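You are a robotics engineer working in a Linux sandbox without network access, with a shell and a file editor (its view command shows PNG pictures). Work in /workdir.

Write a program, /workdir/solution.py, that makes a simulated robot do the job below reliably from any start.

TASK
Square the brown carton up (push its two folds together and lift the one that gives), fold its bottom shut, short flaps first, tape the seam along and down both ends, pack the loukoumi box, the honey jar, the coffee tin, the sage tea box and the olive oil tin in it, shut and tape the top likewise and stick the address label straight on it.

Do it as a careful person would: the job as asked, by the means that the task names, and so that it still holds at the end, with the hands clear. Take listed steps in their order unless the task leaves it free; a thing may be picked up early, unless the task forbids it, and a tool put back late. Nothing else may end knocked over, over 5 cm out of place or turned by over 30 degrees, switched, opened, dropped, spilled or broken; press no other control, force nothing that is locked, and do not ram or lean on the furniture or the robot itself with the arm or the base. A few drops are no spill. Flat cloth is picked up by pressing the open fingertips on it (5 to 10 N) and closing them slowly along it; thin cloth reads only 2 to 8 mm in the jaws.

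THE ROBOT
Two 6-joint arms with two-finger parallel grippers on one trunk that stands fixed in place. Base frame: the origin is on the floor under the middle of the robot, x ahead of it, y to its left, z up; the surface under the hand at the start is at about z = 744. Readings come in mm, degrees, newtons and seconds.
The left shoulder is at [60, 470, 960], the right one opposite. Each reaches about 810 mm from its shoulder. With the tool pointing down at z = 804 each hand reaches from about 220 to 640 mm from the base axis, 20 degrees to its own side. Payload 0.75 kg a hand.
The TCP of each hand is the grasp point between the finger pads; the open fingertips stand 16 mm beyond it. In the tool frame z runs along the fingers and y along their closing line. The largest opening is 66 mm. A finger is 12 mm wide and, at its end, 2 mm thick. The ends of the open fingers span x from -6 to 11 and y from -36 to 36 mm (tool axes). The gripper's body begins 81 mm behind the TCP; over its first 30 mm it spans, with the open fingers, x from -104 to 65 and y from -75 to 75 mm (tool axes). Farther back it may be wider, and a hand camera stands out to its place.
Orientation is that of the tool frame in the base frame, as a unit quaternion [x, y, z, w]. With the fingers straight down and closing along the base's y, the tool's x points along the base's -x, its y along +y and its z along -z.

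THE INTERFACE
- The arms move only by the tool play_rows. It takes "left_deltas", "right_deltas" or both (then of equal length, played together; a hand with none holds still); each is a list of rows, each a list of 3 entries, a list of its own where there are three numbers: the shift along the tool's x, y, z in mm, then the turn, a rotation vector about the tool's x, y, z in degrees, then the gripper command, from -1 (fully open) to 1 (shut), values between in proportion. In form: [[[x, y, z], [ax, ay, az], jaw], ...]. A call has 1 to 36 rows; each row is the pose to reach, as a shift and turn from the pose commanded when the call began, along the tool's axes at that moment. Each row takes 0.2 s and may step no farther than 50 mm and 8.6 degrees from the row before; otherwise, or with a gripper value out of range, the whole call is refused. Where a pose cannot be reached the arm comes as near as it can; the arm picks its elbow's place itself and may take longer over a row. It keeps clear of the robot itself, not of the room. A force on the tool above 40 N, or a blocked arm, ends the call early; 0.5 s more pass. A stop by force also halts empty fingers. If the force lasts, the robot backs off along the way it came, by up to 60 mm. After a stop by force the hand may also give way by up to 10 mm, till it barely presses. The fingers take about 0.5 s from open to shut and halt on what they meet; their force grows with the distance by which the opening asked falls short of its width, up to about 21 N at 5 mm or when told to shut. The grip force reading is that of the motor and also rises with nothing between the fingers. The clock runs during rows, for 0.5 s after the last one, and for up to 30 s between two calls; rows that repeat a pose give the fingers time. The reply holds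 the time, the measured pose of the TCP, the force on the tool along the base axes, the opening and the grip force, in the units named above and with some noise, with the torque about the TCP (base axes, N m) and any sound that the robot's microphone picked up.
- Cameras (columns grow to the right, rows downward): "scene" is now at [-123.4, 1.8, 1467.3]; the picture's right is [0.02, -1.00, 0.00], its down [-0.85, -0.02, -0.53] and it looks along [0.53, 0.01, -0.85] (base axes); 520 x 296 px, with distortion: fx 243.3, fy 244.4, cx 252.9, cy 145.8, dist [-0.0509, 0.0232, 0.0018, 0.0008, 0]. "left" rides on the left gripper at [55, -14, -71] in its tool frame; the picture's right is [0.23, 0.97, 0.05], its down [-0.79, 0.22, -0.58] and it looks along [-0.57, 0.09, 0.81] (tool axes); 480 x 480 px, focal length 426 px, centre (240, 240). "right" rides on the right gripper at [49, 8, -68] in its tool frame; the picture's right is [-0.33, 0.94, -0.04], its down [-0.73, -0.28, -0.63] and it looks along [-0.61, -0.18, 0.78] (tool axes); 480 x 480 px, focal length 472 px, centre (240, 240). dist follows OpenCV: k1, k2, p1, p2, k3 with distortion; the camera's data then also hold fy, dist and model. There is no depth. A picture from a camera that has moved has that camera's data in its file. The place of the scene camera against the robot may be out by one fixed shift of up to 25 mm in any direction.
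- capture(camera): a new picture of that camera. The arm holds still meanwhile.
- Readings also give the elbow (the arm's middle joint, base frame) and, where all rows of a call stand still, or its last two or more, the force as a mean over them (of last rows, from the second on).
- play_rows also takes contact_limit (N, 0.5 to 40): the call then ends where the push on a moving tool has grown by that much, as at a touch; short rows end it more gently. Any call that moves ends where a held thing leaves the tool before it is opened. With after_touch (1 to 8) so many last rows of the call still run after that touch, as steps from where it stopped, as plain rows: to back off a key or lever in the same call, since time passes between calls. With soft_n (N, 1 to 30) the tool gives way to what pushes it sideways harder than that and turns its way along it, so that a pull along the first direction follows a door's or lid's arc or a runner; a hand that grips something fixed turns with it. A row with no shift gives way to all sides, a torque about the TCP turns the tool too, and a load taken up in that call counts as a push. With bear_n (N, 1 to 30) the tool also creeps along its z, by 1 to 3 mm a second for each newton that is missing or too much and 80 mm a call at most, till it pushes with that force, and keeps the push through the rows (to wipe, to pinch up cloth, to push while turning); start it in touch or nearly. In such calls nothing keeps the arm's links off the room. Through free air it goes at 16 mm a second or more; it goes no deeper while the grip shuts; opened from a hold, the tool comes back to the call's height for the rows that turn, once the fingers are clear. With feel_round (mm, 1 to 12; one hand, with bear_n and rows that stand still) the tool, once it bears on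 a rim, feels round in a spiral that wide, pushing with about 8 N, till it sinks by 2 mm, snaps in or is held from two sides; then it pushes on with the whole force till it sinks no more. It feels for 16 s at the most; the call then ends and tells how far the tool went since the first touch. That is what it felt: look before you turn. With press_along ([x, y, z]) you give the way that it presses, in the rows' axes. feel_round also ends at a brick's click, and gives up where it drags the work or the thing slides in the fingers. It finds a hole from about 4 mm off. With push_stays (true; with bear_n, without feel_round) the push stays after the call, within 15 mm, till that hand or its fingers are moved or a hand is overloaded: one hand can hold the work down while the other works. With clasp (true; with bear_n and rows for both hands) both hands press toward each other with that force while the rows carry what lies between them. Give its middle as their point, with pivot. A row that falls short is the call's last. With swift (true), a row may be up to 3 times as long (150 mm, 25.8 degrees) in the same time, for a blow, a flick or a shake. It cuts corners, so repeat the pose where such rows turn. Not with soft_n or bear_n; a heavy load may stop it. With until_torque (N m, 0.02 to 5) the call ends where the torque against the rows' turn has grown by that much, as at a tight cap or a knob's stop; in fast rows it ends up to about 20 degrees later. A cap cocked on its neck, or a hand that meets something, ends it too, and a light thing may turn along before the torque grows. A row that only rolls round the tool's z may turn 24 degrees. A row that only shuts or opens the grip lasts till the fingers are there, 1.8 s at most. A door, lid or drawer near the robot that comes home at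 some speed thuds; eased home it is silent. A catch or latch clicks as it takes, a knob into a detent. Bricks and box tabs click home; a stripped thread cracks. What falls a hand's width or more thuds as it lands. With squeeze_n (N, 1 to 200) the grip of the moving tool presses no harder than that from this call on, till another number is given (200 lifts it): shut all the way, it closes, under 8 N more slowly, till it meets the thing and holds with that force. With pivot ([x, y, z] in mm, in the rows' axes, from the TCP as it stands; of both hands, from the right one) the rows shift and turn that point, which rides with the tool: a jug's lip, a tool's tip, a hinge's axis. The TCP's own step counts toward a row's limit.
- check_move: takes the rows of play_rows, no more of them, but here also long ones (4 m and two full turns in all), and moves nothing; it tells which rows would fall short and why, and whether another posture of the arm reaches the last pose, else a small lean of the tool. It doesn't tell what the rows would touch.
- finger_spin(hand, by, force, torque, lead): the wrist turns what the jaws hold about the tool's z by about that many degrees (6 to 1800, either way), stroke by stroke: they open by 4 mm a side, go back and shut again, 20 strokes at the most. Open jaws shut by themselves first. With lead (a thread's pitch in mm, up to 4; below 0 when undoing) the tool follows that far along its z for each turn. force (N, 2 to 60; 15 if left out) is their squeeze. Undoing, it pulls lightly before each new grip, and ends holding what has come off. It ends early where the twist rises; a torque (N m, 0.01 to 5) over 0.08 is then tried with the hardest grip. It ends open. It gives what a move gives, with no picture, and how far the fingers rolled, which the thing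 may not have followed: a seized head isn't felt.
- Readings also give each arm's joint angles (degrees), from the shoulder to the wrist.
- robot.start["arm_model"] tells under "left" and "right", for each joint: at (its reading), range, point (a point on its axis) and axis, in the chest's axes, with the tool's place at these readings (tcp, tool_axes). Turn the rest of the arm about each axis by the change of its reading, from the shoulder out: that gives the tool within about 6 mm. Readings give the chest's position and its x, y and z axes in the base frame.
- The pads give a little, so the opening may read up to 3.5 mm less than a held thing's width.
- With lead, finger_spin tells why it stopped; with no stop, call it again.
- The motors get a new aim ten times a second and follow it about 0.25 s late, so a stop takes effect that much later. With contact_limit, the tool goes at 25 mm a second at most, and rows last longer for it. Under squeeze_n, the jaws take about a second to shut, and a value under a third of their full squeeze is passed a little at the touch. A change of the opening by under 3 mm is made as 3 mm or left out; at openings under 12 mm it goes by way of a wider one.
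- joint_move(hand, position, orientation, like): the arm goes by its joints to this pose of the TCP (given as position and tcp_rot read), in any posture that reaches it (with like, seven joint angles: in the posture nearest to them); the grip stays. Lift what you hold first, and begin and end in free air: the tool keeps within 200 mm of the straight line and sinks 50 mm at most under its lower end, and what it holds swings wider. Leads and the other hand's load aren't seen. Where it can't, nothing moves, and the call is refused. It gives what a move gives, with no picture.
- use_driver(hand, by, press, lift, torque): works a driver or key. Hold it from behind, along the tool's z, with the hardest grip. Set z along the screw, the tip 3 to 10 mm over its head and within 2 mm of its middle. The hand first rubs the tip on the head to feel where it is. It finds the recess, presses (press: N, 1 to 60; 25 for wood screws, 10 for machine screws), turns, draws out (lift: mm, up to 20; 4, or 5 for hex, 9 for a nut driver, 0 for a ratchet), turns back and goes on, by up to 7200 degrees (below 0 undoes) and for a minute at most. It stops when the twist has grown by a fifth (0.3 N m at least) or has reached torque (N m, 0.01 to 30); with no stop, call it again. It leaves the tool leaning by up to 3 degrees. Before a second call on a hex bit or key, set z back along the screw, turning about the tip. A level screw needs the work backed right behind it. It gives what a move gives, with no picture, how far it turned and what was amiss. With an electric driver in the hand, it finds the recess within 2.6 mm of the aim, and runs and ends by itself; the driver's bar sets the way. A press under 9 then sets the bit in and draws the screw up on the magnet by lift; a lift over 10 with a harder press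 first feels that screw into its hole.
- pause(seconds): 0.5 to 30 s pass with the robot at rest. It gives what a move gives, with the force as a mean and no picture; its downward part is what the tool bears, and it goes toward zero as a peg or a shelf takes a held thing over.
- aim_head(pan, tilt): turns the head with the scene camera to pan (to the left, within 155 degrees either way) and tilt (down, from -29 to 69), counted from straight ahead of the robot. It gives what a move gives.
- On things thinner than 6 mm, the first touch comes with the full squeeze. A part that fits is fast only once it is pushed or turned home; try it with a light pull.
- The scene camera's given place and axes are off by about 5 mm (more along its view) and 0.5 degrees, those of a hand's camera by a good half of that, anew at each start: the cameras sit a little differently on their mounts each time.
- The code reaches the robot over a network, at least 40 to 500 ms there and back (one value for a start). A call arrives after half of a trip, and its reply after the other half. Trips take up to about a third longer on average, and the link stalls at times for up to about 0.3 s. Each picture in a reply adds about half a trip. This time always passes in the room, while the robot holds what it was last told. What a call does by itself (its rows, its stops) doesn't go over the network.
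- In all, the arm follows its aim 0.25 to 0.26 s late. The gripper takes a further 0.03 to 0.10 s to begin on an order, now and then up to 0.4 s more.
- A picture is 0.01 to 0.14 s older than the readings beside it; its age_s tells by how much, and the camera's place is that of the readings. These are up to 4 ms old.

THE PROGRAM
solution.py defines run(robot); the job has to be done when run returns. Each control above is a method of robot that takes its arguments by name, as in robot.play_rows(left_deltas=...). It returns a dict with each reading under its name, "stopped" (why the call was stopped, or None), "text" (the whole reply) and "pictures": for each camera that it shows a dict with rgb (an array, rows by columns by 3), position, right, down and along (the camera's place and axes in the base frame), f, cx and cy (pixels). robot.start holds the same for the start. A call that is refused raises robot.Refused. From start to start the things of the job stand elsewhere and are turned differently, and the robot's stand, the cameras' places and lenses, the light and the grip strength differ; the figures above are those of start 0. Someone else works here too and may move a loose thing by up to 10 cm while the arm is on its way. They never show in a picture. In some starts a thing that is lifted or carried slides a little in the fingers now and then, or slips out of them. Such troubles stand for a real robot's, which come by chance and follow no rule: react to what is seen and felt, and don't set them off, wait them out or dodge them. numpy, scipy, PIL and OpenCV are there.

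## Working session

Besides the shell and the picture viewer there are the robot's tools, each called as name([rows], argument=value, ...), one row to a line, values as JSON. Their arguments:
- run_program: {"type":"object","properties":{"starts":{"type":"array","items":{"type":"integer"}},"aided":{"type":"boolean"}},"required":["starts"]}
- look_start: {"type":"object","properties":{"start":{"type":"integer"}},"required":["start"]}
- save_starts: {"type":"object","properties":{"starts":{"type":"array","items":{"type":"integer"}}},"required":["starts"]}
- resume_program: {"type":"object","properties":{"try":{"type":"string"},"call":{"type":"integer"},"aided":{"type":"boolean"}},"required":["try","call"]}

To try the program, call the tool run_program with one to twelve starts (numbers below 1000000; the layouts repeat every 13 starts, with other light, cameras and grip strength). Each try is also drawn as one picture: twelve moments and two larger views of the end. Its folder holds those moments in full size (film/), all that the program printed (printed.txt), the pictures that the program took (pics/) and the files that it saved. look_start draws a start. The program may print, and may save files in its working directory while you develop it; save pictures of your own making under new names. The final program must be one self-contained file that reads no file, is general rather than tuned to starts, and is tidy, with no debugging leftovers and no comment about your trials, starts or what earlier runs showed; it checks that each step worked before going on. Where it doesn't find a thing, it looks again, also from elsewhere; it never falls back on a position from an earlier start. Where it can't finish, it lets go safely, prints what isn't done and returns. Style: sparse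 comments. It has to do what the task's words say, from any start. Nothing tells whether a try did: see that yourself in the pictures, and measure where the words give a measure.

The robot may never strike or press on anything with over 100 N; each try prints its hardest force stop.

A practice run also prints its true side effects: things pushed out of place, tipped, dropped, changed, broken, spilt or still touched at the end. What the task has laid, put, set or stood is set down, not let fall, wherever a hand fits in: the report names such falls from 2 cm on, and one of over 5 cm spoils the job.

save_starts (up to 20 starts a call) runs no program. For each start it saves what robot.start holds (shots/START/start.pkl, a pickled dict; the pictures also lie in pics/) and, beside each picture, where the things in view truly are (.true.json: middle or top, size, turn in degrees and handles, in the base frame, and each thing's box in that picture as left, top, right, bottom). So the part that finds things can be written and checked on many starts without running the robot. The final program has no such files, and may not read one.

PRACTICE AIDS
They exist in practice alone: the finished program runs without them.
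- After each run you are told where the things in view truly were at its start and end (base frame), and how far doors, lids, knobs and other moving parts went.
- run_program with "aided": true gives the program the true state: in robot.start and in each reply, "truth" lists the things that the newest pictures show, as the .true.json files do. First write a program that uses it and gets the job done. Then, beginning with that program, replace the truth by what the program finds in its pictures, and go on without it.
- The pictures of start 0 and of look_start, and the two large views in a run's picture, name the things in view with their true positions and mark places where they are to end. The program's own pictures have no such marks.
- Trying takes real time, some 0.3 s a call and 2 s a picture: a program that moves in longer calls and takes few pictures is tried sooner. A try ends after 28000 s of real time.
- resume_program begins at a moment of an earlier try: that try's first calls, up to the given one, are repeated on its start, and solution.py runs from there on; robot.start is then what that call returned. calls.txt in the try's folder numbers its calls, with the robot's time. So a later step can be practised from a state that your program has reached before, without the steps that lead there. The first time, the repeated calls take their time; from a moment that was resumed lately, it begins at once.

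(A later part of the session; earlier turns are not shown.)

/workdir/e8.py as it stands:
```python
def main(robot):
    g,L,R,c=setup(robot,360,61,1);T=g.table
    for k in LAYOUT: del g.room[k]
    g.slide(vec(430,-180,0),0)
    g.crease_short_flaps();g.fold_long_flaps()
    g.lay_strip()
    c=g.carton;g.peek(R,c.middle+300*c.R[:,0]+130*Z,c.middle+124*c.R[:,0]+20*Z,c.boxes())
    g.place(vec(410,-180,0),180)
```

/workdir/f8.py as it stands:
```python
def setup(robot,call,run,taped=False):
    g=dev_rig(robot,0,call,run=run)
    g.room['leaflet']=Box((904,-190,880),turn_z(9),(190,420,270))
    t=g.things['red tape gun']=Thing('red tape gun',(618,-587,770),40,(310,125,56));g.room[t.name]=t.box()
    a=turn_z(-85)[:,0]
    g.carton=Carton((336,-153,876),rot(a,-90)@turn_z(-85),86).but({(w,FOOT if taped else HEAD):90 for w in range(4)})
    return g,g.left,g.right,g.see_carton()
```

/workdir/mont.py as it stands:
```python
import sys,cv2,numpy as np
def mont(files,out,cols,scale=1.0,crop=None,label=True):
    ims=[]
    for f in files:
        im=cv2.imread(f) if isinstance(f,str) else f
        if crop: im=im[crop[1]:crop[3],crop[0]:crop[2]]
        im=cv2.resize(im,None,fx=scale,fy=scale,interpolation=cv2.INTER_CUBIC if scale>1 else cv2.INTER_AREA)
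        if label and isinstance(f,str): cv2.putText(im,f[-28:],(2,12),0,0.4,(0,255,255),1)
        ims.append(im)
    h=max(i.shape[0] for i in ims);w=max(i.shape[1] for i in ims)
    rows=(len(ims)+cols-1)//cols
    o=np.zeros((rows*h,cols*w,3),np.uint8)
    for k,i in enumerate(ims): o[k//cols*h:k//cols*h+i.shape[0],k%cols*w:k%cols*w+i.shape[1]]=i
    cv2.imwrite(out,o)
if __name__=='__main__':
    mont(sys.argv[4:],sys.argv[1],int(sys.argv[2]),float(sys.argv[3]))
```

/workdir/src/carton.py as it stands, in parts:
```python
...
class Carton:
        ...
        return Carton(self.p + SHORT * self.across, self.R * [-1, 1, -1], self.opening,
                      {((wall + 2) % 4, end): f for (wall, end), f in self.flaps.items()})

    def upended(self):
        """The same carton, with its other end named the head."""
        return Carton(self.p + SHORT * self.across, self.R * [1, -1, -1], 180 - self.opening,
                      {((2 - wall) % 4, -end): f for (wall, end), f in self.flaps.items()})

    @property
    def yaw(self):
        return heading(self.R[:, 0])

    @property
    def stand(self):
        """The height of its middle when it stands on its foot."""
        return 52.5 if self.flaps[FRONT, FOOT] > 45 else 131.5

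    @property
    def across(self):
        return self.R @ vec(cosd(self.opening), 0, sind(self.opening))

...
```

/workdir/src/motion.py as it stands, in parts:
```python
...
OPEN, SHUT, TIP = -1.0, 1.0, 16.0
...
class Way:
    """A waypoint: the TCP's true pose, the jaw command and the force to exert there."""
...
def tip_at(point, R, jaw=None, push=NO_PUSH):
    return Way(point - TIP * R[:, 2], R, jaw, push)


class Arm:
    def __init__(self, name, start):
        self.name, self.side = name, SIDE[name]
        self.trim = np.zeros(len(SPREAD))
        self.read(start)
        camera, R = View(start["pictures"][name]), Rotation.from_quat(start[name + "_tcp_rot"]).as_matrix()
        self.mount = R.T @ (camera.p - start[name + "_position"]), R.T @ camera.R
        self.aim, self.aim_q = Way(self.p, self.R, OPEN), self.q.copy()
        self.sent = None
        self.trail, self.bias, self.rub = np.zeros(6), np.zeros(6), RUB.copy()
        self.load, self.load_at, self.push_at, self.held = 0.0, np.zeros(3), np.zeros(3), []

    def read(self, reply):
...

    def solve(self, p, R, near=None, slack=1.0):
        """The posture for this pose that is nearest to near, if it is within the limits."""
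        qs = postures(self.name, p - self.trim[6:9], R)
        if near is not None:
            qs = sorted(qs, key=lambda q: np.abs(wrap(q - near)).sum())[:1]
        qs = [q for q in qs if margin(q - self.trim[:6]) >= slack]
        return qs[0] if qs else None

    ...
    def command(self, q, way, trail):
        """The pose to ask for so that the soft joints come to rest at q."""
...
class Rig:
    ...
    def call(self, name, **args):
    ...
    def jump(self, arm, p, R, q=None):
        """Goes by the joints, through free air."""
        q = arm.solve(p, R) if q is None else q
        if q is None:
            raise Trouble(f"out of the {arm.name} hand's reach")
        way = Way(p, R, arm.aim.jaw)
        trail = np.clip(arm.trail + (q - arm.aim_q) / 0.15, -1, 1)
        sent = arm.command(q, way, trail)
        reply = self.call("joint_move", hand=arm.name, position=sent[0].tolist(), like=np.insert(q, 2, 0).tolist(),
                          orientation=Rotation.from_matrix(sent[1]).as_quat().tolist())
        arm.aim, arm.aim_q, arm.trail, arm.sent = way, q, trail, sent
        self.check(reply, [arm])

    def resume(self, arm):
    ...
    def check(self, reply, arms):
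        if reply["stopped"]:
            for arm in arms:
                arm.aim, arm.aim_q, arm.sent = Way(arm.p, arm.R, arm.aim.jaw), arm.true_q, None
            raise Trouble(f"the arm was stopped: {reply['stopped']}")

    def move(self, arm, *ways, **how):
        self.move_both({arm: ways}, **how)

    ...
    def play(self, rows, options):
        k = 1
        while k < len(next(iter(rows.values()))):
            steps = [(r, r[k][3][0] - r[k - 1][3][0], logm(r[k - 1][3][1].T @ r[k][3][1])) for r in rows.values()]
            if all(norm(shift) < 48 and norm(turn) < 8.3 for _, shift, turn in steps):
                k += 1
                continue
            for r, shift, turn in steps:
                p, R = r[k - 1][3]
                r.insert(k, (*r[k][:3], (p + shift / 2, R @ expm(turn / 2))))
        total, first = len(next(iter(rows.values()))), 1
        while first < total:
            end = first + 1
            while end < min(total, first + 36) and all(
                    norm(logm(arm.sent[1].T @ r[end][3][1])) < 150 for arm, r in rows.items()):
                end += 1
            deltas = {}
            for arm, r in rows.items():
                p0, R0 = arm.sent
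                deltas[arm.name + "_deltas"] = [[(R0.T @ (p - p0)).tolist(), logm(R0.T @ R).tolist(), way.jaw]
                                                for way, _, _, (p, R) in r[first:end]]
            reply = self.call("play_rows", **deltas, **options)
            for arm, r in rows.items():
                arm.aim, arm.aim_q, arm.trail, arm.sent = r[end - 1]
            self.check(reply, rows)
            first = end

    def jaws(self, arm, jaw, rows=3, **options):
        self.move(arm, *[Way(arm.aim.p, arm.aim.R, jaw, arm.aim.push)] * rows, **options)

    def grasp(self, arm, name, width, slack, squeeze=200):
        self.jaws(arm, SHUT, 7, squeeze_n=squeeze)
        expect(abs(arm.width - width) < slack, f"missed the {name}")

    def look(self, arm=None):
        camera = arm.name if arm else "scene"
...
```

```bash
cd /workdir && cat src/shut.py src/tape.py
```

```text
# ---------------------------------------------------------------- shutting

def pliers(c, wall, flip, splay, angle, roll, gape, push, inset=48, rise=0, dip=8):
    """One finger lies on a short flap, inset from a long wall; as the hand rolls, the other draws that wall's flap in."""
    crease, _, way, out = c.flap(RIGHT, HEAD, angle)
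    inward, outside = -c.R[:, 0], c.wall(wall)[2]
    at = crease + (80 - inset) * np.sign(c.across @ outside) * c.across + 45 * way + 2 * out + rise * Z
    R = frame(inward, x=flip * Z)
    outer = np.sign(R[:, 1] @ outside)
    edge = unit(R @ vec(.35 * flip, splay * outer, 1))
    R = rot(np.cross(edge, inward), np.degrees(np.arccos(edge @ inward))) @ R
    R = rot(np.cross(Z, inward), dip) @ rot(np.cross(outside, Z), roll) @ R
    return Way(at - R @ vec(2 - 6 * flip, -outer * (gape / 2 + 2), TIP), R, jaw_for(gape), -push * Z)


class Shutting(Packing):
    def crease_short_flaps(self):
        c, to, paths, mate = self.carton, 100, {}, False
        angles = {wall: np.r_[c.flaps[wall, HEAD] - 25, np.linspace(c.flaps[wall, HEAD], to, 7)] for wall in (LEFT, RIGHT)}
        for arm, wall in zip(self.arms, angles):
            def on(angle, tilt, skew, roll):
                crease, _, way, out = c.flap(wall, HEAD, angle)
                R = leaning(tilt + max(0, 60 - angle) / 4, heading(-c.wall(wall)[2]) + skew, roll)
                return tip_at(crease + 58 * way + 3 * out, R)

            options = [[on(angle, *lean) for angle in angles[wall]]
                       for lean in product((30, 42, 55, 65), range(-45, 46, 15), range(0, 360, 45))]
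            boxes = [c.but({(w, HEAD): f[max(k, 1)] for w, f in angles.items()}).boxes((wall, HEAD), depth=30)
                     for k in range(8)]
            paths[arm] = self.choose(arm, options, boxes, 0, mate=mate, least=-3)
            mate = paths[arm][1], 0
        for arm, (_, q) in paths.items():
            self.travel(arm, q[0], c.boxes(), SHUT)
        self.move_both({arm: ways[1:] + ways[-2::-1] for arm, (ways, _) in paths.items()}, step=9)
        self.carton = c.but({(wall, HEAD): 54 for wall in angles})
        self.see_carton()

    def press_flap(self, wall, along, out, angles, push):
        """Plans for the left fingertips to come down on a flap."""
        c = self.carton

        def on(angle, R):
            crease, side, way, normal = c.flap(wall, HEAD, angle)
            return tip_at(crease + along * side + out * way + 2 * normal, R, SHUT,
                          -push * np.clip((angle - 50) / 48 if wall == LEFT else angle - 89, 0, 1) * Z)

        options = [[on(angle, leaning(tilt, c.yaw + skew, roll)) for angle in angles]
                   for tilt, skew, roll in product((35, 45, 55, 64), range(-45, 61, 15), range(0, 360, 45))]
        least = c.flaps[wall, HEAD]
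        boxes = [c.but({(wall, HEAD): max(angle, least)}).boxes((wall, HEAD), depth=45) for angle in angles]
        swept = [c.but({(BACK if wall == LEFT else FRONT, HEAD): angle}).boards() for angle in (30, 60, 85)]
        boxes[-1] += [boards[BACK if wall == LEFT else FRONT, HEAD] for boards in swept]
        return options, boxes

    def fold_long_flap(self, wall):
        """The left hand keeps down what is folded, the right one draws the flap in."""
        c, arm = self.carton, self.right
        angles = np.linspace(min(c.flaps[LEFT, HEAD], c.flaps[RIGHT, HEAD]) - 25, 98, 6)
        press = [(f, 10, 66, 12 * max(0, k - 2) / 3, 48, 0, 8 + 0.3 * (98 - f)) for k, f in enumerate(angles)]
        fold = [(98, *s) for s in ((50, 66, 14), (85, 66, 14), (88, 48, 14), (88, 32, 14), (88, 32, 14), (70, 32, 7, 58, 4),
                                   (45, 42, 5, 84, 10, 15), (20, 62, 5, 112, 13, 25), (0, 66, 10, 118, 8, 33))]
        kinds = list(product((1, -1), (0.4, 0.25, 0.1)))
        options = [[pliers(c, wall, *kind, *s) for s in press + fold] for kind in kinds]
        ways = self.approach(arm, [[back(ways[0], 55)] + ways for ways in options], [c.boxes()] + [[]] * 15, OPEN,
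                             costs=np.array([10 * (0.4 - splay) for _, splay in kinds]))
        self.move(arm, ways[0], step=9, free=True)
        paths = {arm: ways[1:6]}
        if wall == BACK:
            paths[self.left] = self.approach(self.left, *self.press_flap(LEFT, 38, 45, angles, 11), SHUT, room=8, least=-3)
        self.move_both(paths, step=8)
        self.spy()
        self.move(arm, *ways[6:], step=6, turn=5)
        self.spy()
        self.carton = c.but({(w, HEAD): 90 for w in (LEFT, RIGHT, wall)})

    def fold_long_flaps(self):
        arm = self.left
        self.fold_long_flap(BACK)
        self.move(arm, back(arm.aim, 0, 25), step=10)
        self.move(arm, *self.approach(arm, *self.press_flap(BACK, 80, 48, (55, 80, 90), 12), room=8, least=-3), step=8)
        self.move(self.right, back(self.right.aim, 0, 20), back(self.right.aim, 70, 20), step=14)
        self.fold_long_flap(FRONT)
        self.move_both({arm: [back(arm.aim, 0, 20), back(arm.aim, 20, 85)] for arm in self.arms}, step=12)
        self.carton = self.carton.but({(wall, HEAD): 86 if wall % 2 else 52 for wall in range(4)})
        self.see_carton()


# ---------------------------------------------------------------- taping

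# In the gun's own axes: toward the nose, toward the roll's side and up, from the table under its middle.
HANDLE, ROLLER = vec(-92, -16.5, 29), vec(138, -52, 29)
GUN_BALLS = [(138, -52, 15, 14), (138, -52, 43, 14), (35, 8.5, 29, 56), (95, -30, 29, 30), (-40, -16.5, 29, 18)]


class Taping(Shutting):
    def gun_path(self, inward):
        """From the gun's place up till it hangs from the jaws; it turns in them while its nose rests on the table."""
        home = self.things["red tape gun"]
        u, v, _ = turn_z(home.yaw).T
        at = vec(*home.p[:2], self.table) + turn_z(home.yaw) @ HANDLE
        near = inward * unit((shoulder("right") - at) * [1, 1, 0])
        return [Way(at + up * Z + share * near, frame(u * sind(tilt) - Z * cosd(tilt), y=v)) for up, share, tilt in
                ((85, 0, 45), (40, 0, 45), (0, 0, 45), (80, 0, 45), (156, 0, 45), (206, .4, 28), (246, 1, 0))]

    def take_gun(self):
        arm = self.right
        self.see_thing("red tape gun")
        lying = self.room.pop("red tape gun")
        inwards = vec(0, 50, 100, 160, -50)
        self.gun_ways, q = self.choose(arm, [self.gun_path(k) for k in inwards], self.carton.boxes(), 66, 0.02 * abs(inwards))
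        self.travel(arm, q[0], self.carton.boxes() + [lying], OPEN)
        self.move(arm, self.gun_ways[1], step=12, free=True)
        self.move(arm, self.gun_ways[2], step=10)
        self.grasp(arm, "tape gun", 22, 5)
        arm.load, arm.load_at = 2.0, vec(-40, 16, 40)
        self.move(arm, *self.gun_ways[3:5], step=8)
        arm.load, arm.load_at = 3.5, vec(0, 16, 125)
        self.move(arm, *self.gun_ways[5:], step=12)
        R = turn_y(5) @ np.column_stack([Z, Y, -X])
        self.gun = -R @ HANDLE, R
        self.see_gun()

    def gun_way(self, roller, lean, toward, push=NO_PUSH):
        """The roller at this place, its axis level, the handle leaning toward a heading."""
        p, R = self.gun
        go = turn_z(toward)[:, 0]
        axis = np.cross(Z, go)
        tool = rot(axis, lean) @ np.column_stack([-Z, -go, axis]) @ R.T
        self.right.push_at = p + R @ ROLLER
        return Way(roller - tool @ self.right.push_at, tool, push=push)

    def swing_gun(self, *goals):
        p, R = self.gun
        aim, ways = self.right.aim, []
        nose, _, axis = (aim.R @ R).T
        go = unit(np.cross(axis, Z))
        now = np.r_[aim.p + aim.R @ (p + R @ ROLLER), np.degrees(np.arctan2(-nose @ go, -nose[2])), heading(go)]
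        for goal in goals:
            goal = np.r_[goal[0], goal[1], now[4] + wrap(goal[2] - now[4])]
            ways += [self.gun_way(g[:3], g[3], g[4]) for g in np.linspace(now, goal, 6)[1:]]
            now = goal
        self.move(self.right, *ways, step=18, turn=4, free=True)

    def put_gun_back(self):
        arm, ways = self.right, self.gun_ways
        self.move(arm, ways[6], ways[5], back(ways[4], 0, 15), step=14, turn=4)
        arm.load, arm.load_at = 2.0, vec(-40, 16, 40)
        self.move(arm, ways[3], back(ways[2], 0, 2), step=8)
        arm.load, arm.push_at, self.gun = 0.0, np.zeros(3), None
        self.jaws(arm, OPEN)
        self.move(arm, back(ways[2], 0, 100))
        self.see_thing("red tape gun")

    def hold_seam(self):
        c, arm = self.carton, self.left
        at = c.middle + 55 * Z - 95 * c.R[:, 0]
        options = [[tip_at(at + up * Z, leaning(tilt, c.yaw + skew, roll), push=-push * Z)
                    for up, push in ((80, 0), (40, 0), (0, 4), (0, 12))]
                   for tilt, skew, roll in product((45, 60, 68), (0, 15, 25), (0, 180))]
        shut = c.but({(wall, HEAD): 90 for wall in range(4)})
        self.move(arm, *self.approach(arm, options, [c.boxes(), [], [], touched(shut.boxes(), 60)], OPEN, least=-2), step=8)
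        self.carton = shut

    def lay_strip(self):
        """Tape from beyond the seam's middle to its right end and down that wall."""
        self.take_gun()
        self.hold_seam()
        c = self.see_carton()
        a, top = c.R[:, 0], c.middle + 64.5 * Z
        self.swing_gun((top + 230 * a + 30 * Z, 30, c.yaw), (top - 45 * a + 35 * Z, 45, c.yaw))
        self.see_gun()

        def roll(*steps):
            self.move(self.right, *[self.gun_way(top + s * a + z * Z, lean, c.yaw, -down * Z - against * a)
                                    for s, z, lean, down, against in steps], step=6, turn=4)
            self.spy()

        roll((-45, 4, 45, 0, 0), (-45, 0, 45, 7, 0), (20, 0, 50, 7, 0), (115, 0, 60, 7, 0))
        roll((125, -1, 65, 4, 0), (135, -8, 72, 1, 2), (131, -16, LEAN, 0, 3), (128, -18, LEAN, 0, 6))
        roll((128, -40, LEAN, 0, 6))
        roll((128, -62, LEAN, 0, 6))
        roll((129, -58, 50, 0, 4), (131, -58, 30, 0, 4), (135, -58, 22, 0, 2))
        roll((150, -58, 22, 0, 0), (230, -50, 15, 0, 0))
        self.move(self.left, back(self.left.aim, 0, 15), back(self.left.aim, 40, 80))
        self.put_gun_back()
        self.see_carton()


LEAN = 78
```

```bash
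cd /workdir && cat src/turn.py src/pack.py src/calib.py
```

```text
# ---------------------------------------------------------------- moving the carton

class Handling(Sight):
    def stand_up(self, spot, yaw):
        """Takes the lying carton by its upper flap and stands it on its foot."""
        c, arm = self.carton, self.right
        crease, along, way, out = c.flap(BACK, HEAD)
        start, goal = c.middle, vec(*spot[:2], self.table + c.stand - 1)

        def turn(t):
            return turn_z(t * wrap(yaw - c.yaw)) @ rot(c.R[:, 0], -90 * t)

        def carried(w, t, high=True):
            at = start + t * (goal - start)
            return Way((vec(*at[:2], self.table + 170) if high else at) + turn(t) @ (w.p - start), turn(t) @ w.R)

        options, costs = [], []
        for s, slant, flip in product((0, 25, -25), range(-10, 61, 10), (1, -1)):
            w = tip_at(crease + s * along + 45 * way, frame(rot(Z, slant) @ -way, y=flip * out))
            down = carried(w, 1, False)
            options.append([back(w, 75), back(w, 35), w, *[carried(w, t) for t in np.linspace(0, 1, 7)], down, back(down, 75)])
            costs.append(0.05 * abs(s) + 0.03 * abs(slant - 25))
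        ways = self.approach(arm, options, [c.boxes()] + [[]] * 11, OPEN, costs=np.array(costs))
        self.move(arm, *ways[:2], step=12)
        self.jaws(arm, SHUT, 4)
        self.move(arm, *ways[2:-2], step=14, turn=4)
        self.move(arm, ways[-2], step=7)
        self.jaws(arm, jaw_for(40))
        self.move(arm, ways[-1])
        self.carton = c.moved(goal + Z, turn(1))
        self.see_carton()

    def lay_over(self):
        """Clasps the end walls with the fingertips and lays the carton on its side, its foot toward the robot."""
        c = self.carton
        a, n, turn = c.R[:, 0], c.R[:, 2], rot(c.R[:, 0], -90)
        steps = [(0, 40, 145, 0), (0, 12, 131.5, 0), (0, 0, 131.5, 0), (0, 0, 131.5, 11),
                 *[(t, 0, 172, 11) for t in np.linspace(0, 1, 5)], (1, 0, 83, 11), (1, 0, 84, 0), (1, 40, 110, 0)]

        def way(arm, roll, t, out, height, push):
            inward, M = -c.wall(LEFT if arm is self.left else RIGHT)[2], rot(a, -90 * t)
            R = rot(np.cross(Z, inward), 5) @ M @ leaning(90, heading(inward), roll)
            at = vec(*c.middle[:2], self.table + height) + M @ (-(124 + out) * inward - 48 * n + 18 * Z)
            return Way(at - R @ vec(2, 0, TIP), R, jaw_for(24), push * M @ inward)

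        paths = {arm: self.approach(arm, [[way(arm, roll, *s) for s in steps] for roll in range(0, 360, 15)],
                                    [c.boxes()] + [[]] * (len(steps) - 1), jaw_for(24)) for arm in self.arms}
        self.move_both(paths, step=8, turn=5)
        self.carton = c.moved(vec(*c.middle[:2], self.table + 84), turn).upended()
        self.see_carton()

    def slide(self, spot, by):
        """Takes two opposite walls between the fingertips, slides the carton toward the spot and turns it."""
        c = self.carton
        walls = sorted(range(4), key=lambda wall: abs(wrap(heading(c.wall(wall)[2]) + by / 2 - 100)))
        shift = vec(*(spot - c.middle)[:2], 0)
        steps = [(0, 45, 50, 0), (0, 25, 0, 0), (0, 0, 0, 0), (0, 0, 0, 5), *[(t, 0, 0, 5) for t in (.25, .5, .75, 1)],
                 (1, 0, 0, 0), (1, 25, 0, 0), (1, 45, 50, 0)]

        def way(wall, lean, t, out, up, push):
            at, _, outward, _, _ = c.wall(wall)
            M, (tilt, skew, roll, follow) = turn_z(t * by), lean
            R = leaning(tilt, heading(-outward) + by * (0.5 + follow * (t - 0.5)) + skew, roll)
            return tip_at(c.middle + t * shift + M @ (at - c.middle + (BOARD + 2 + out) * outward) + (15 + up) * Z, R,
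                          SHUT, -push * M @ outward)

        leans = list(product((45, 58, 70), (-30, -15, 0, 15, 30), (0, 90, 180, 270), (0.3, 0.8)))
        paths = {}
        for arm, wall in zip(self.arms, (walls[0], (walls[0] + 2) % 4)):
            boxes = [c.moved(c.middle + t * shift, turn_z(t * by)).boxes(wall, depth=30) for t, *_ in steps]
            paths[arm] = self.approach(arm, [[way(wall, lean, *s) for s in steps] for lean in leans], boxes, SHUT, room=8)
        self.move_both(paths, step=10)
        along = turn_z(by) @ c.wall(walls[0])[1]
        c = c.moved(c.middle + shift - along * (shift @ along), turn_z(by))
        self.carton = c.half_turned() if c.R[1, 0] > 0 else c
        self.see_carton()

    def place(self, spot, by):
        """Turns the standing carton by this angle and brings it to the spot."""
        for _ in range(8):
            if abs(by) < 4:
                return
            yaw = self.carton.yaw
            turn = np.clip(by, -35, 100 - (yaw - 45) % 90)
            self.slide(spot, turn)
            by -= turn + wrap(self.carton.yaw - yaw - turn, 180)
        raise Trouble("the carton does not turn")


# ---------------------------------------------------------------- packing

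# Where each thing goes in the carton (along, across), and the heading and tilt with which the hand fits in.
LAYOUT = {"loukoumi box": (20, 10, 124, 19), "honey jar": (-72, -39, 230, 33), "coffee tin": (8, -40, 232, 32),
          "sage tea box": (25, 36, 90, 27), "olive oil tin": (-57, 37, 123, 27)}


def grip(thing, tilt, toward):
    """The way down to a grip near the thing's top."""
    way = Way(thing.p + (thing.size[2] / 2 - 5 - 0.0022 * tilt ** 2) * Z, leaning(tilt, toward))
    return [back(way, 0, 75), back(way, 0, 35), way]


def carrying(thing, there, tilt, start, turn, height):
    """The path that takes a thing there, with its foot at this height between."""
    take, put = grip(thing, tilt, start), grip(there, tilt, start + turn)
    a, b = take[-1].p, put[-1].p
    level = a[2] + height - thing.p[2] + thing.size[2] / 2
    over = [Way(vec(*(a + t * (b - a))[:2], level), leaning(tilt, start + t * turn)) for t in np.linspace(0, 1, 7)]
    return take + over + put


class Packing(Handling):
    def carry(self, arm, thing, plan, width, gape):
        ways, q = plan
        self.travel(arm, q[0], self.carton.boxes() + [thing.box()], OPEN)
        self.move(arm, ways[1], step=10, free=True)
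        self.move(arm, ways[2], step=10)
        self.grasp(arm, thing.name, width, 8, 10 if "box" in thing.name else 200)
        self.move(arm, *ways[3:-3], step=20, free=True)
        self.move(arm, ways[-3], step=12, free=True)
        self.move(arm, *ways[-2:], step=9)
        self.jaws(arm, jaw_for(gape), squeeze_n=200)
        self.move(arm, ways[-2], ways[-3], ways[-4], step=14)

    def plan_packing(self, thing, mate=None):
        c, (s, n, toward, tilt) = self.carton, LAYOUT[thing.name]
        there = thing.at((*(c.middle + s * c.R[:, 0] + n * c.R[:, 2])[:2], self.table + 6 + thing.size[2] / 2), 0)
        options = [carrying(thing, there, tilt, start, (c.yaw + toward - start) % 360 - around, self.table + 205)
                   for start in thing.yaw + np.arange(0, 360, 20 if thing.round else 180) for around in (0, 360)]
        return self.choose(self.right, options, c.boxes(), min(66, thing.size[1] + 20), mate=mate, room=8, least=3)

    def handovers(self, thing):
        """Free places within both hands' reach from which the right hand can pack this thing."""
        spots, places = [], []
        for x, y in product(range(240, 560, 25), range(-150, 180, 25)):
            p = vec(x, y, thing.p[2] - 1)
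            room = min(self.room_at(p), distance(p, self.carton.boxes()) - 45) - thing.size[0] / 2
            if room > 8:
                spots.append((max(norm(p - shoulder(hand)) for hand in SIDE) - 2 * min(room, 45), *p))
        for (cost, *p), yaw in product(sorted(spots)[:40], range(0, 180, 180 if thing.round else 20)):
            with suppress(Trouble):
                self.plan_packing(thing.at(p, yaw), mate=False)
                places.append((thing.at(p, yaw), 0.03 * cost - self.rating[0]))
            if len(places) > (8 if thing.round else 30):
                break
        return places

    def bring_near(self, thing):
        boxes, places, plans = self.carton.boxes(), self.handovers(thing), []
        sides = [0] if thing.round or thing.size[0] > 57 else [0, 90]
        for arm, tilt, side in product(self.arms, (12, 28, 42, 56, 70), sides):
            skews = [0] if thing.round or side or thing.size[1] > 46 else [0, -20, 20]
            starts = list(product(thing.yaw + side + np.arange(0, 360, 15 if thing.round else 180), skews))
            ends = [(there, there.yaw + side + k, cost) for there, cost in places
                    for k in range(0, 360, 30 if thing.round else 180)]
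            with suppress(Trouble):
                takes = [grip(thing, tilt, start + skew) for start, skew in starts]
                costs = np.array([0.4 * abs(skew) for _, skew in starts])
                start = sum(starts[takes.index(self.choose(arm, takes, boxes, 66, costs, least=4, mate=False)[0])])
                merit = self.rating[0] - 0.1 * tilt - 0.05 * side
                paths = [carrying(thing, there, tilt, start, wrap(end - start), self.table + 100) for there, end, _ in ends]
                plan = self.choose(arm, paths, boxes, 66, np.array([e[2] for e in ends]), least=4, mate=False)
                plans.append((merit + self.rating[0], arm, plan, ends[paths.index(plan[0])][0], side))
        expect(plans, f"no way to fetch the {thing.name}")
        _, arm, plan, there, side = max(plans, key=lambda p: p[0])
        self.park(self.other(arm), boxes)
        self.carry(arm, thing, plan, thing.size[0 if side else 1], 66)
        self.things[thing.name] = there.at(there.p + Z, there.yaw)
        self.park(self.left, boxes)

    def pack(self, name):
        thing = self.see_thing(name)
        del self.room[name]
        try:
            plan = self.plan_packing(thing)
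        except Trouble:
            self.bring_near(thing)
            thing = self.see_thing(name)
            del self.room[name]
            plan = self.plan_packing(thing)
        self.carry(self.right, thing, plan, thing.size[1], thing.size[1] + 12)
        self.see_carton()

    def make_room(self):
        """Pushes the loukoumi box to the right end wall."""
        c, arm = self.carton, self.right

        def way(s, n, z, toward, tilt):
            at = vec(*(c.middle + s * c.R[:, 0] + n * c.R[:, 2])[:2], self.table + z)
            return tip_at(at, leaning(tilt, c.yaw + toward))

        ways = [way(-35, 2, 215, 30, 4), way(-35, 2, 26, 30, 4), way(-8, 2, 26, 25, 6), way(25, 0, 26, 5, 10),
                way(66, 0, 26, 0, 26), way(35, 0, 30, 0, 20), way(30, 0, 215, 0, 20)]
        self.move(arm, *self.approach(arm, [ways], c.boxes(), jaw_for(50), least=-5), step=9)
        self.see_carton()




# ---------------------------------------------------------------- calibration

# Joint zeros, shoulder shift, bending of three joints, camera shift and camera turn.
SPREAD = vec(1, .5, .6, 2.5, 1.5, 3, 2.5, 2.5, 2, .15, .25, .25, 2, 2, 3, .25, .25, .25)


def joint_error(trim, weight):
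    return trim[:6] + np.r_[0, 0, trim[9:12], 0] * weight


class View:
    """A picture and the pose of its camera."""

    def __init__(self, picture, arm=None):
        self.rgb = np.ascontiguousarray(picture["rgb"], np.uint8)
        self.focal = vec(picture["f"], picture.get("fy", picture["f"]))
        self.centre = vec(picture["cx"], picture["cy"]) - 0.5
        self.dist = picture.get("dist")
        self.p = vec(*picture["position"])
        self.R = Rotation.from_matrix(np.column_stack([picture[k] for k in ("right", "down", "along")])).as_matrix()
        self.free = np.ones(self.rgb.shape[:2], bool)
        self.hand = arm and arm.name
        if arm:
            self.q, self.weight = arm.q.copy(), own_weight(arm.name, arm.q)
            _, _, p, R = chain(arm.name, arm.q)
            self.mount = arm.mount
            gap = np.r_[self.p - self.R @ self.mount[1].T @ self.mount[0] - p, logm(self.R @ self.mount[1].T @ R.T)]
            self.q += joint_step(arm.name, arm.q, gap)
            self.place(arm.trim)

    def place(self, trim):
        _, _, p, R = chain(self.hand, self.q + joint_error(trim, self.weight))
        self.p = p + trim[6:9] + R @ (self.mount[0] + trim[12:15])
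        self.R = R @ expm(trim[15:18]) @ self.mount[1]
        return self

    def project(self, points):
        q = (np.atleast_2d(points) - self.p) @ self.R
        u = q[:, :2] / np.maximum(q[:, 2:], 1.0)
        if self.dist is not None:
            k1, k2, p1, p2 = self.dist[:4]
            a, b = np.clip(u, -2, 2).T
            r = a * a + b * b
            k = 1 + k1 * r + k2 * r * r
            u = np.column_stack([a * k + 2 * p1 * a * b + p2 * (r + 2 * a * a),
                                 b * k + 2 * p2 * a * b + p1 * (r + 2 * b * b)])
        return u * self.focal + self.centre

    def rays(self, pixels):
        u = (np.atleast_2d(pixels) - self.centre) / self.focal
        if self.dist is not None:
            u = cv2.undistortPoints(u[:, None], np.eye(3), np.asarray(self.dist, float))[:, 0]
        return np.column_stack([u, np.ones(len(u))]) @ self.R.T

    def on_level(self, pixels, z):
        d = self.rays(pixels)
        return self.p + d * ((z - self.p[2]) / np.minimum(d[:, 2:], -1e-3))


def joint_step(hand, q, gap):
    scale = vec(1, 1, 1, 2, 2, 2)
    J = jacobian(hand, q) * scale[:, None]
    return np.linalg.solve(J.T @ J + 0.3 * np.eye(6), J.T @ (gap * scale))


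def feature_tracks(views):
    sift = cv2.SIFT_create(1200, contrastThreshold=0.015)
    spots, codes = [], []
    for v in views:
        keys, d = sift.detectAndCompute(cv2.cvtColor(v.rgb, cv2.COLOR_RGB2GRAY), v.free.astype(np.uint8))
        d = np.zeros((0, 128), np.float32) if d is None else d
        spots.append(np.array([k.pt for k in keys]).reshape(-1, 2) - 0.25)
        codes.append(np.sqrt(d / (d.sum(1, keepdims=True) + 1e-6)))
    parent = {}

    def root(x):
        while parent.setdefault(x, x) != x:
            x = parent[x]
        return x

    for i, a in enumerate(views):
        for j, b in enumerate(views[:i]):
            if min(len(codes[i]), len(codes[j])) < 15:
                continue
            alike = codes[i] @ codes[j].T
            rows = np.arange(len(alike))
            best = np.argpartition(-alike, 1, axis=1)[:, :2]
            d = np.sqrt(np.maximum(2 - 2 * alike[rows[:, None], best], 0))
            ok = (d[:, 0] < 0.78 * d[:, 1]) & (alike.argmax(0)[best[:, 0]] == rows)
            if ok.sum() < 15:
                continue
            ia, ib = rows[ok], best[ok, 0]
            _, good = cv2.findEssentialMat((spots[i][ia] - a.centre) / a.focal, (spots[j][ib] - b.centre) / b.focal,
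                                           np.eye(3), cv2.RANSAC, 0.999, 0.003)
            if good is not None and good.sum() >= 13:
                for x, y in zip(ia[good[:, 0] > 0], ib[good[:, 0] > 0]):
                    parent[root((i, x))] = root((j, y))
    tracks = {}
    for x in list(parent):
        tracks.setdefault(root(x), []).append((x[0], spots[x[0]][x[1]]))
    return [t for t in tracks.values() if len({i for i, _ in t}) == len(t)]


def adjust(views, tracks):
    """Bundle adjustment of both arms' trims; also gives their covariance and the points seen."""
    points, seen = [], []
    for track in tracks:
        rays = [(views[i].p, unit(views[i].rays(u)[0])) for i, u in track]
        A = sum(np.eye(3) - np.outer(d, d) for _, d in rays) + 0.004 * np.eye(3)
        x = np.linalg.solve(A, sum(p - d * (d @ p) for p, d in rays) + 0.004 * (rays[0][0] + 700 * rays[0][1]))
        if all(unit(x - p) @ d > cosd(9) and norm(x - p) > 130 for p, d in rays):
            seen += [(i, len(points), *u) for i, u in track]
            points.append(x)
    if len(points) < 100:
        return None
    points, seen = np.array(points), np.array(seen)
    I, J = seen[:, 0].astype(int), seen[:, 1].astype(int)
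    focal, centre = np.array([v.focal for v in views])[I], np.array([v.centre for v in views])[I]
    n = len(SPREAD)
    is_right = np.array([v.hand == "right" for v in views])
    trims, prior = np.zeros((2, n)), np.tile(SPREAD ** -2, 2)

    def poses(t):
        placed = [v.place(t[int(r)]) for v, r in zip(views, is_right)]
        return np.array([v.p for v in placed])[I], np.array([v.R for v in placed])[I]

    def misses(pose, pts):
        q = np.einsum("ni,nij->nj", pts[J] - pose[0], pose[1])
        return q[:, :2] / np.maximum(q[:, 2:], 20) * focal + centre - seen[:, 2:]

    for turn in range(26):
        pose = poses(trims)
        r = misses(pose, points)
        w = (max(1.0, 30 * 0.8 ** turn) ** 2 + (r ** 2).sum(1))[:, None] ** -0.5
        A = np.stack([(misses(poses(trims + 1e-3 * e), points) - r) * w for e in np.eye(n)], 2) * 1e3
        A = np.concatenate([A * ~is_right[I, None, None], A * is_right[I, None, None]], 2)
        B = np.stack([(misses(pose, points + 1e-3 * e) - r) * w for e in np.eye(3)], 2) * 1e3
        r = r * w
        H, W, g = np.zeros((len(points), 3, 3)), np.zeros((len(points), 3, 2 * n)), np.zeros((len(points), 3))
        np.add.at(H, J, B.transpose(0, 2, 1) @ B)
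        np.add.at(W, J, B.transpose(0, 2, 1) @ A)
        np.add.at(g, J, np.einsum("nij,ni->nj", B, r))
        H = np.linalg.inv(H + 1e-4 * np.trace(H, axis1=1, axis2=2)[:, None, None] * np.eye(3) + 1e-12 * np.eye(3))
        A, HW = A.reshape(-1, 2 * n), (H @ W).reshape(-1, 2 * n)
        S = A.T @ A - W.reshape(-1, 2 * n).T @ HW + np.diag(prior)
        step = -np.linalg.solve(S, A.T @ r.ravel() + prior * trims.ravel() - HW.T @ g.ravel())
        points = points - np.einsum("nij,nj->ni", H, g + W @ step)
        trims = trims + step.reshape(2, n)
    worst = np.zeros(len(points))
    np.maximum.at(worst, J, np.linalg.norm(misses(poses(trims), points), axis=1))
    return trims, np.linalg.inv(S), points[worst < 1.5]
```

resume_program(try="061_start0", call=360, aided=true)

```text
start 0: the program ran to its end; ended at 798 s after 39 calls; force stops 0; side effects: gift carton back top is still touched; gift carton right top is still touched; gift carton front top is still touched; picture: runs/062_start0/film.png
truly, at the start (base frame, mm): loukoumi box middle [358.0, 102.0, 761.0], turned 27.0 degrees; brown carton inside top [418.0, -147.0, 828.0], turned -81.0 degrees; honey jar middle [561.0, 271.0, 775.0], turned -93.0 degrees; coffee tin middle [426.0, 236.0, 782.0], turned 5.0 degrees; sage tea box middle [335.0, 230.0, 779.0], turned -167.0 degrees; olive oil tin middle [671.0, 144.0, 782.0], turned -80.0 degrees; address label middle [486.0, 102.0, 819.0], turned -76.0 degrees; brown carton left bottom flap middle [370.0, -115.0, 753.0], turned to 0.0 degrees (shut 90.0, open 0.0); brown carton front bottom flap middle [372.0, -155.0, 746.0], turned to 0.0 degrees (shut 90.0, open 0.0); label feeder middle [511.0, 108.0, 782.0], turned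 -76.0 degrees; brown carton left wall middle [456.0, -101.0, 753.0], turned to 2.0 degrees (shut 90.0, open 0.0); brown carton back bottom flap middle [398.0, -313.0, 756.0], turned to 0.0 degrees (shut 90.0, open 0.0); brown carton left top flap middle [542.0, -87.0, 753.0], turned to 0.0 degrees (shut 90.0, open 0.0); brown carton back wall middle [488.0, -298.0, 756.0], turned to 178.0 degrees (shut 90.0, open 0.0); brown carton front top flap middle [552.0, -126.0, 746.0], turned to 0.0 degrees (shut 90.0, open 0.0); brown carton back top flap middle [578.0, -284.0, 756.0], turned to 0.0 degrees (shut 90.0, open 0.0)
truly, at the end (base frame, mm): brown carton middle [514.0, -180.0, 797.0], turned -91.0 degrees; coffee tin middle [394.0, -188.0, 786.0], turned 0.0 degrees; address label middle [486.0, 102.0, 819.0], turned -76.0 degrees; brown carton left top flap middle [435.0, -101.0, 843.0], turned to 90.0 degrees (shut 90.0, open 0.0); brown carton right top flap middle [429.0, -263.0, 840.0], turned to 94.8 degrees (shut 90.0, open 0.0); brown carton back top flap middle [388.0, -184.0, 864.0], turned to 66.2 degrees (shut 90.0, open 0.0); brown carton left wall middle [434.0, -60.0, 797.0], turned to 87.6 degrees (shut 90.0, open 0.0); brown carton front top flap middle [473.0, -179.0, 847.0], turned to 90.3 degrees (shut 90.0, open 0.0); brown carton back wall middle [350.0, -184.0, 797.0], turned to 92.4 degrees (shut 90.0, open 0.0); label feeder middle [511.0, 108.0, 782.0], turned -76.0 degrees; red tape gun middle [618.0, -589.0, 773.0], turned 41.0 degrees; leaflet middle [904.0, -190.0, 877.0], turned -94.0 degrees
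truly, parts that move: brown carton left bottom flap turns from 90 (shut) to 0 (open) degrees: 0 at the start, 0 to 89.9 on the way, 89.7 at the end; brown carton front bottom flap turns from 90 (shut) to 0 (open) degrees: 0 at the start, 0 to 90.2 on the way, 90 at the end; brown carton left wall turns from 90 (shut) to 0 (open) degrees: 2 at the start, 2 to 87.6 on the way, 87.6 at the end; brown carton back bottom flap turns from 90 (shut) to 0 (open) degrees: 0 at the start, 0 to 90.2 on the way, 90 at the end; brown carton left top flap turns from 90 (shut) to 0 (open) degrees: 0 at the start, -0.1 to 100.6 on the way, 90 at the end; brown carton back wall turns from 90 (shut) to 0 (open) degrees: 178 at the start, 92.4 to 178 on the way, 92.4 at the end; brown carton front top flap turns from 90 (shut) to 0 (open) degrees: 0 at the start, 0 to 90.3 on the way, 90.3 at the end; brown carton back top flap turns from 90 (shut) to 0 (open) degrees: 0 at the start, 0 to 66.2 on the way, 66.2 at the end
```

```bash
cd /workdir && ./lg | grep -v pic | cut -c1-190; cat sheet.py | head -30
```

```text
 C 363 mid [436 -253 797] yaw -91 up [0.0, -1.0, 0.0] open 92 H[0, 1, 1, 0] F[90, 90, 90, 90]
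 chose l of 120 score -2.3 gap 10.0 tilt 70 toward -73 [42 37 103 -51 -39 122] 0.0s
364 l p [431 -72 870] e [-0.2 -3.7 2.4] [-0.2 -0.5 -0.3] q [48 44 86 -52 -29 133] F [-8 8 5] w 0.0
 chose r of 120 score -1.1 gap 9.1 tilt 58 toward 122 [-5 38 90 43 94 40] 0.0s
365 r p [443 -435 872] e [0.2 0.6 1.3] [-0.1 -0.4 0.4] q [-13 40 85 38 100 34] F [1 -0 2] w 0.0
366 l p [428 6 871] e [2.1 0.2 3.9] [-0.4 -0.3 0.2] q [42 37 103 -50 -37 126] F [8 -6 -7] w 0.0
366 r p [438 -363 873] e [0.8 -0 2.4] [0.1 -0.2 -0.2] q [-4 37 90 44 94 38] F [1 1 -7] w 0.0
 C 369 mid [433 -181 797] yaw -91 up [0.0, -1.0, 0.0] open 92 H[0, 1, 1, 0] F[90, 90, 90, 90]
 chose l of 224 score -11.0 gap 8.9 tilt 42 toward -88 [50 58 46 -145 -46 34] 0.0s
 chose r of 224 score -2.9 gap 13.2 tilt 30 toward 107 [17 25 102 36 58 24] 0.1s
370 l p [428 8 975] e [0.5 0.2 4.1] [-0.2 0.1 -0 ] q [36 28 93 -87 -46 18] F [0 -1 -6] w 0.0
371 l p [433 -17 901] e [0.3 -0.4 -0.3] [-0.1 -0.4 0 ] q [39 38 87 -92 -40 -20] F [-10 8 2] w 0.0
372 r p [437 -342 908] e [0.7 -0.9 2.9] [0 -0.2 -0.1] q [-3 24 101 48 81 3] F [10 -1 -4] w 0.0
373 l p [433 -19 906] e [0.6 -1.4 4.4] [-0.6 0.1 0.1] q [39 38 86 -92 -41 -19] F [10 -9 -5] w 0.0
373 r p [435 -342 904] e [-1.2 -0.9 -0.8] [0.1 0.2 0.1] q [-3 25 102 48 81 3] F [-9 1 1] w 0.0
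 C 376 mid [433 -181 797] yaw -91 up [0.0, -1.0, -0.0] open 92 H[0, 45, 0, 38] F[90, 90, 90, 90]
 chose r of 6 score -4.3 gap 25.6 tilt 42 toward 121 [13 32 95 41 74 73] 0.0s
377 r p [516 -317 942] e [-0.1 -0.7 -0.3] [0.1 -0.1 0.1] q [5 36 67 35 93 71] F [-13 -0 -0] w 66.1
378 r p [500 -287 900] e [-0.3 -0.1 0.6] [0.2 0 -0.1] q [9 36 76 36 84 70] F [2 0 4] w 66.1
 chose l of 256 score -1.6 gap 12.6 tilt 35 toward -91 [53 52 53 28 49 -141] 0.0s
379 l p [397 -58 903] e [0.2 0.6 2.6] [-0.2 0.3 0.4] q [50 41 64 30 52 -140] F [-12 13 0] w 0.0
380 r p [497 -254 848] e [-1.7 1.8 -4 ] [-1.4 0.7 0 ] q [6 46 81 59 83 48] F [3 1 13] w 66.1
380 l p [399 -95 850] e [1.2 1 -2 ] [0.1 0.2 0.2] q [52 53 53 28 51 -138] F [3 -2 14] w 0.0
 C 383 mid [433 -181 797] yaw -90 up [0.0, -1.0, -0.0] open 92 H[0, 99, 0, 101] F[90, 90, 90, 90]
384 r p [437 -257 871] e [6.7 -4.7 0.8] [0.3 -1.1 -1 ] q [12 26 101 47 66 48] F [-4 -1 6] w 62.7
385 r p [437 -252 867] e [6.1 4.1 13.9] [2.4 -3.4 1.5] q [13 31 94 43 74 68] F [-10 -3 24] w 63.8
 C 388 mid [432 -182 797] yaw -91 up [-0.0, -1.0, 0.0] open 92 H[0, 90, 90, 101] F[90, 90, 90, 90]
389 l p [398 -96 881] e [0.5 -0.3 3.4] [-0.2 -0.2 0.2] q [52 50 52 27 53 -135] F [1 -1 -7] w 0.0
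 chose l of 256 score -5.8 gap 2.7 tilt 45 toward -76 [49 52 56 34 35 -139] 0.0s
390 l p [478 -86 892] e [2.9 1 3.7] [-0.5 -0 0.4] q [47 52 51 32 41 -132] F [-4 5 3] w 0.0
391 l p [466 -84 860] e [1.3 2.8 -1 ] [0.2 0.3 -0.2] q [48 52 56 35 37 -136] F [-2 3 17] w 0.0
392 r p [455 -296 926] e [-0.2 1 1.3] [0.2 0.1 -0.1] q [7 28 86 39 87 76] F [1 1 -5] w 65.7
 chose r of 6 score -4.0 gap 27.1 tilt 42 toward 58 [19 14 128 83 25 46] 0.0s
393 r p [346 -298 911] e [0.1 1.8 -0.5] [-0.1 0.2 0.4] q [7 -5 144 81 44 52] F [1 -0 4] w 65.7
394 r p [362 -260 877] e [-0.3 0 0.2] [0.1 0.2 -0.2] q [15 5 142 96 39 41] F [-5 -3 3] w 65.7
395 r p [361 -258 848] e [-1.5 -1.1 -4.1] [-1.2 -0.9 1 ] q [11 17 143 109 52 22] F [-2 0 15] w 65.0
 C 398 mid [432 -182 797] yaw -91 up [0.0, -1.0, 0.0] open 92 H[0, 99, 90, 90] F[90, 90, 90, 90]
399 !! ['stopped in row 23 (right hand): the held thing left the tool; the commanded pose is now the measured one']
399 r p [402 -257 865] e [-28.4 -7.7 -4.9] [15.7 55.4 -14.9] q [7 28 110 62 72 124] F [-5 -2 5] w 32.7
Traceback (most recent call last):
<run_path>.Trouble: the arm was stopped: stopped in row 23 (right hand): the held thing left the tool; the commanded pose is now the measured one

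#!/usr/bin/env python3
"""sheet.py RUN[:start] cams(l/r/s) [from] [to] [cols] [scale] [out] ; numbers are call numbers"""
import sys,glob,cv2,numpy as np,os,pickle
from mont import mont
def rundir(s):
    s=str(s).split(':')
    if s[0]=='last': s[0]=sorted(os.listdir('/workdir/runs'))[-1].split('_')[0]
    return sorted(glob.glob('/workdir/runs/%03d_*'%int(s[0])+('start'+s[1] if len(s)>1 else '')))[0]
if __name__=='__main__':
  a=sys.argv[2:]+[None]*6
  lo=int(a[1] or 1);hi=int(a[2] or 99999)
  ims=[]
  for v in pickle.load(open(rundir(sys.argv[1])+'/views.pkl','rb')):
    c=v['hand'] or 'scene'
    if c[0] in a[0] and lo<=v['n']<=hi:
        im=v['rgb'][:,:,::-1]
        if c!='scene':
            k=int(np.round(np.degrees(np.arctan2(v['R'][2,0],-v['R'][2,1]))/90))
            im=np.rot90(im,k).copy()
        else:
            q=(np.array([400,-150,850])-v['p'])@v['R'];u=q[:2]/q[2]*v['focal']+v['centre'];w=int(v['focal'][0]*float(os.environ.get('Z',0.75)))
            im=cv2.resize(cv2.getRectSubPix(im.copy(),(w,w),tuple(u)),(480,480),interpolation=cv2.INTER_CUBIC)
        im=(255*(im/255.)**0.75).astype(np.uint8)
        cv2.putText(im,str(v['n'])+c[0],(3,26),0,1,(0,255,255),2); ims.append(im)
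  ims=ims or [np.zeros((20,20,3),np.uint8)]
  mont(ims,a[5] or '/workdir/v/a.png',int(a[3] or 5),float(a[4] or 0.6)); print(len(ims))
```

View /workdir/runs/062_start0/film.png

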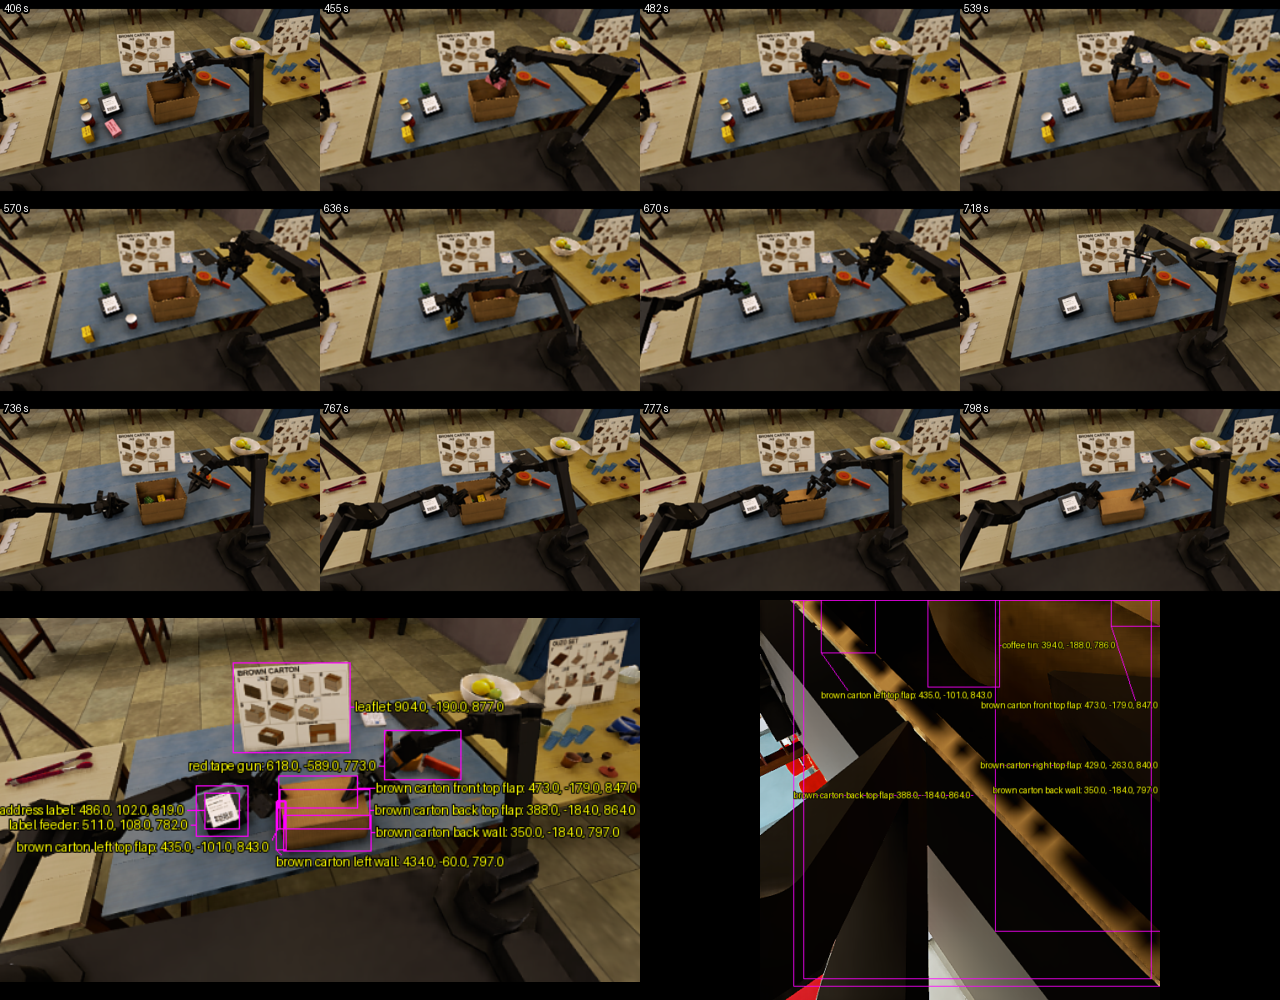

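```bash
cd /workdir && python3 - <<'E'
import re
s=open('src/motion.py').read()
s=s.replace('''        sent = arm.command(q, way, trail)
        reply = self.call("joint_move", hand=arm.name, position=sent[0].tolist(), like=np.insert(q, 2, 0).tolist(),
                          orientation=Rotation.from_matrix(sent[1]).as_quat().tolist())
        arm.aim, arm.aim_q, arm.trail, arm.sent = way, q, trail, sent
        self.check(reply, [arm])
''','''        self.send(arm, (way, q, trail, arm.command(q, way, trail)))

    def send(self, arm, row):
        _, q, _, (p, R) = row
        reply = self.call("joint_move", hand=arm.name, position=p.tolist(), like=np.insert(q, 2, 0).tolist(),
                          orientation=Rotation.from_matrix(R).as_quat().tolist())
        arm.aim, arm.aim_q, arm.trail, arm.sent = row
        self.check(reply, [arm])
''')
s=s.replace('''            reply = self.call("play_rows", **deltas, **options)
            for arm, r in rows.items():
                arm.aim, arm.aim_q, arm.trail, arm.sent = r[end - 1]
            self.check(reply, rows)
            first = end
''','''            reply = self.call("play_rows", **deltas, **options)
            gave = re.search(r"row (\\d+).*held thing left", reply["stopped"] or "")
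            if gave and not any(arm.holding for arm in rows):
                # A flap that gives way between the fingers ends the call like a lost load.
                end = min(end, first + int(gave[1]))
                for arm, r in rows.items():
                    self.send(arm, r[end - 1])
            else:
                for arm, r in rows.items():
                    arm.aim, arm.aim_q, arm.trail, arm.sent = r[end - 1]
                self.check(reply, rows)
            first = end
''')
s=s.replace('''    def solve(self, p, R, near''','''    @property
    def holding(self):
        return self.gripped and self.aim.jaw == SHUT

    def solve(self, p, R, near''')
s=s.replace('''        self.sent = None
        self.trail,''','''        self.sent, self.gripped = None, False
        self.trail,''')
s=s.replace('''        self.move(arm, *[Way(arm.aim.p, arm.aim.R, jaw, arm.aim.push)] * rows, **options)
''','''        arm.gripped = False
        self.move(arm, *[Way(arm.aim.p, arm.aim.R, jaw, arm.aim.push)] * rows, **options)
''')
s=s.replace('''f"missed the {name}")
''','''f"missed the {name}")
        arm.gripped = True
''')
s=s.replace('''    @property
    def holding(self):
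        return self.gripped and self.aim.jaw == SHUT

''','').replace('arm.holding','arm.gripped')
open('src/motion.py','w').write(s)
s=open('src/kin.py').read()
s="import re\n"+s
open('src/kin.py','w').write(s)
s=open('src/shut.py').read()
s=s.replace("return tip_at(crease + 58 * way + 3 * out, R)","return tip_at(crease + 58 * way + 3 * out, R, push=-max(0, angle - 20) / 20 * out)")
s=s.replace("ways[1:] + ways[-2::-1] for","ways[1:] + ways[::-1] for")
open('src/shut.py','w').write(s)
E
./mk f8.py e8.py && python3 dry.py 61 360 | tail -3
```

```text
dry ok
```

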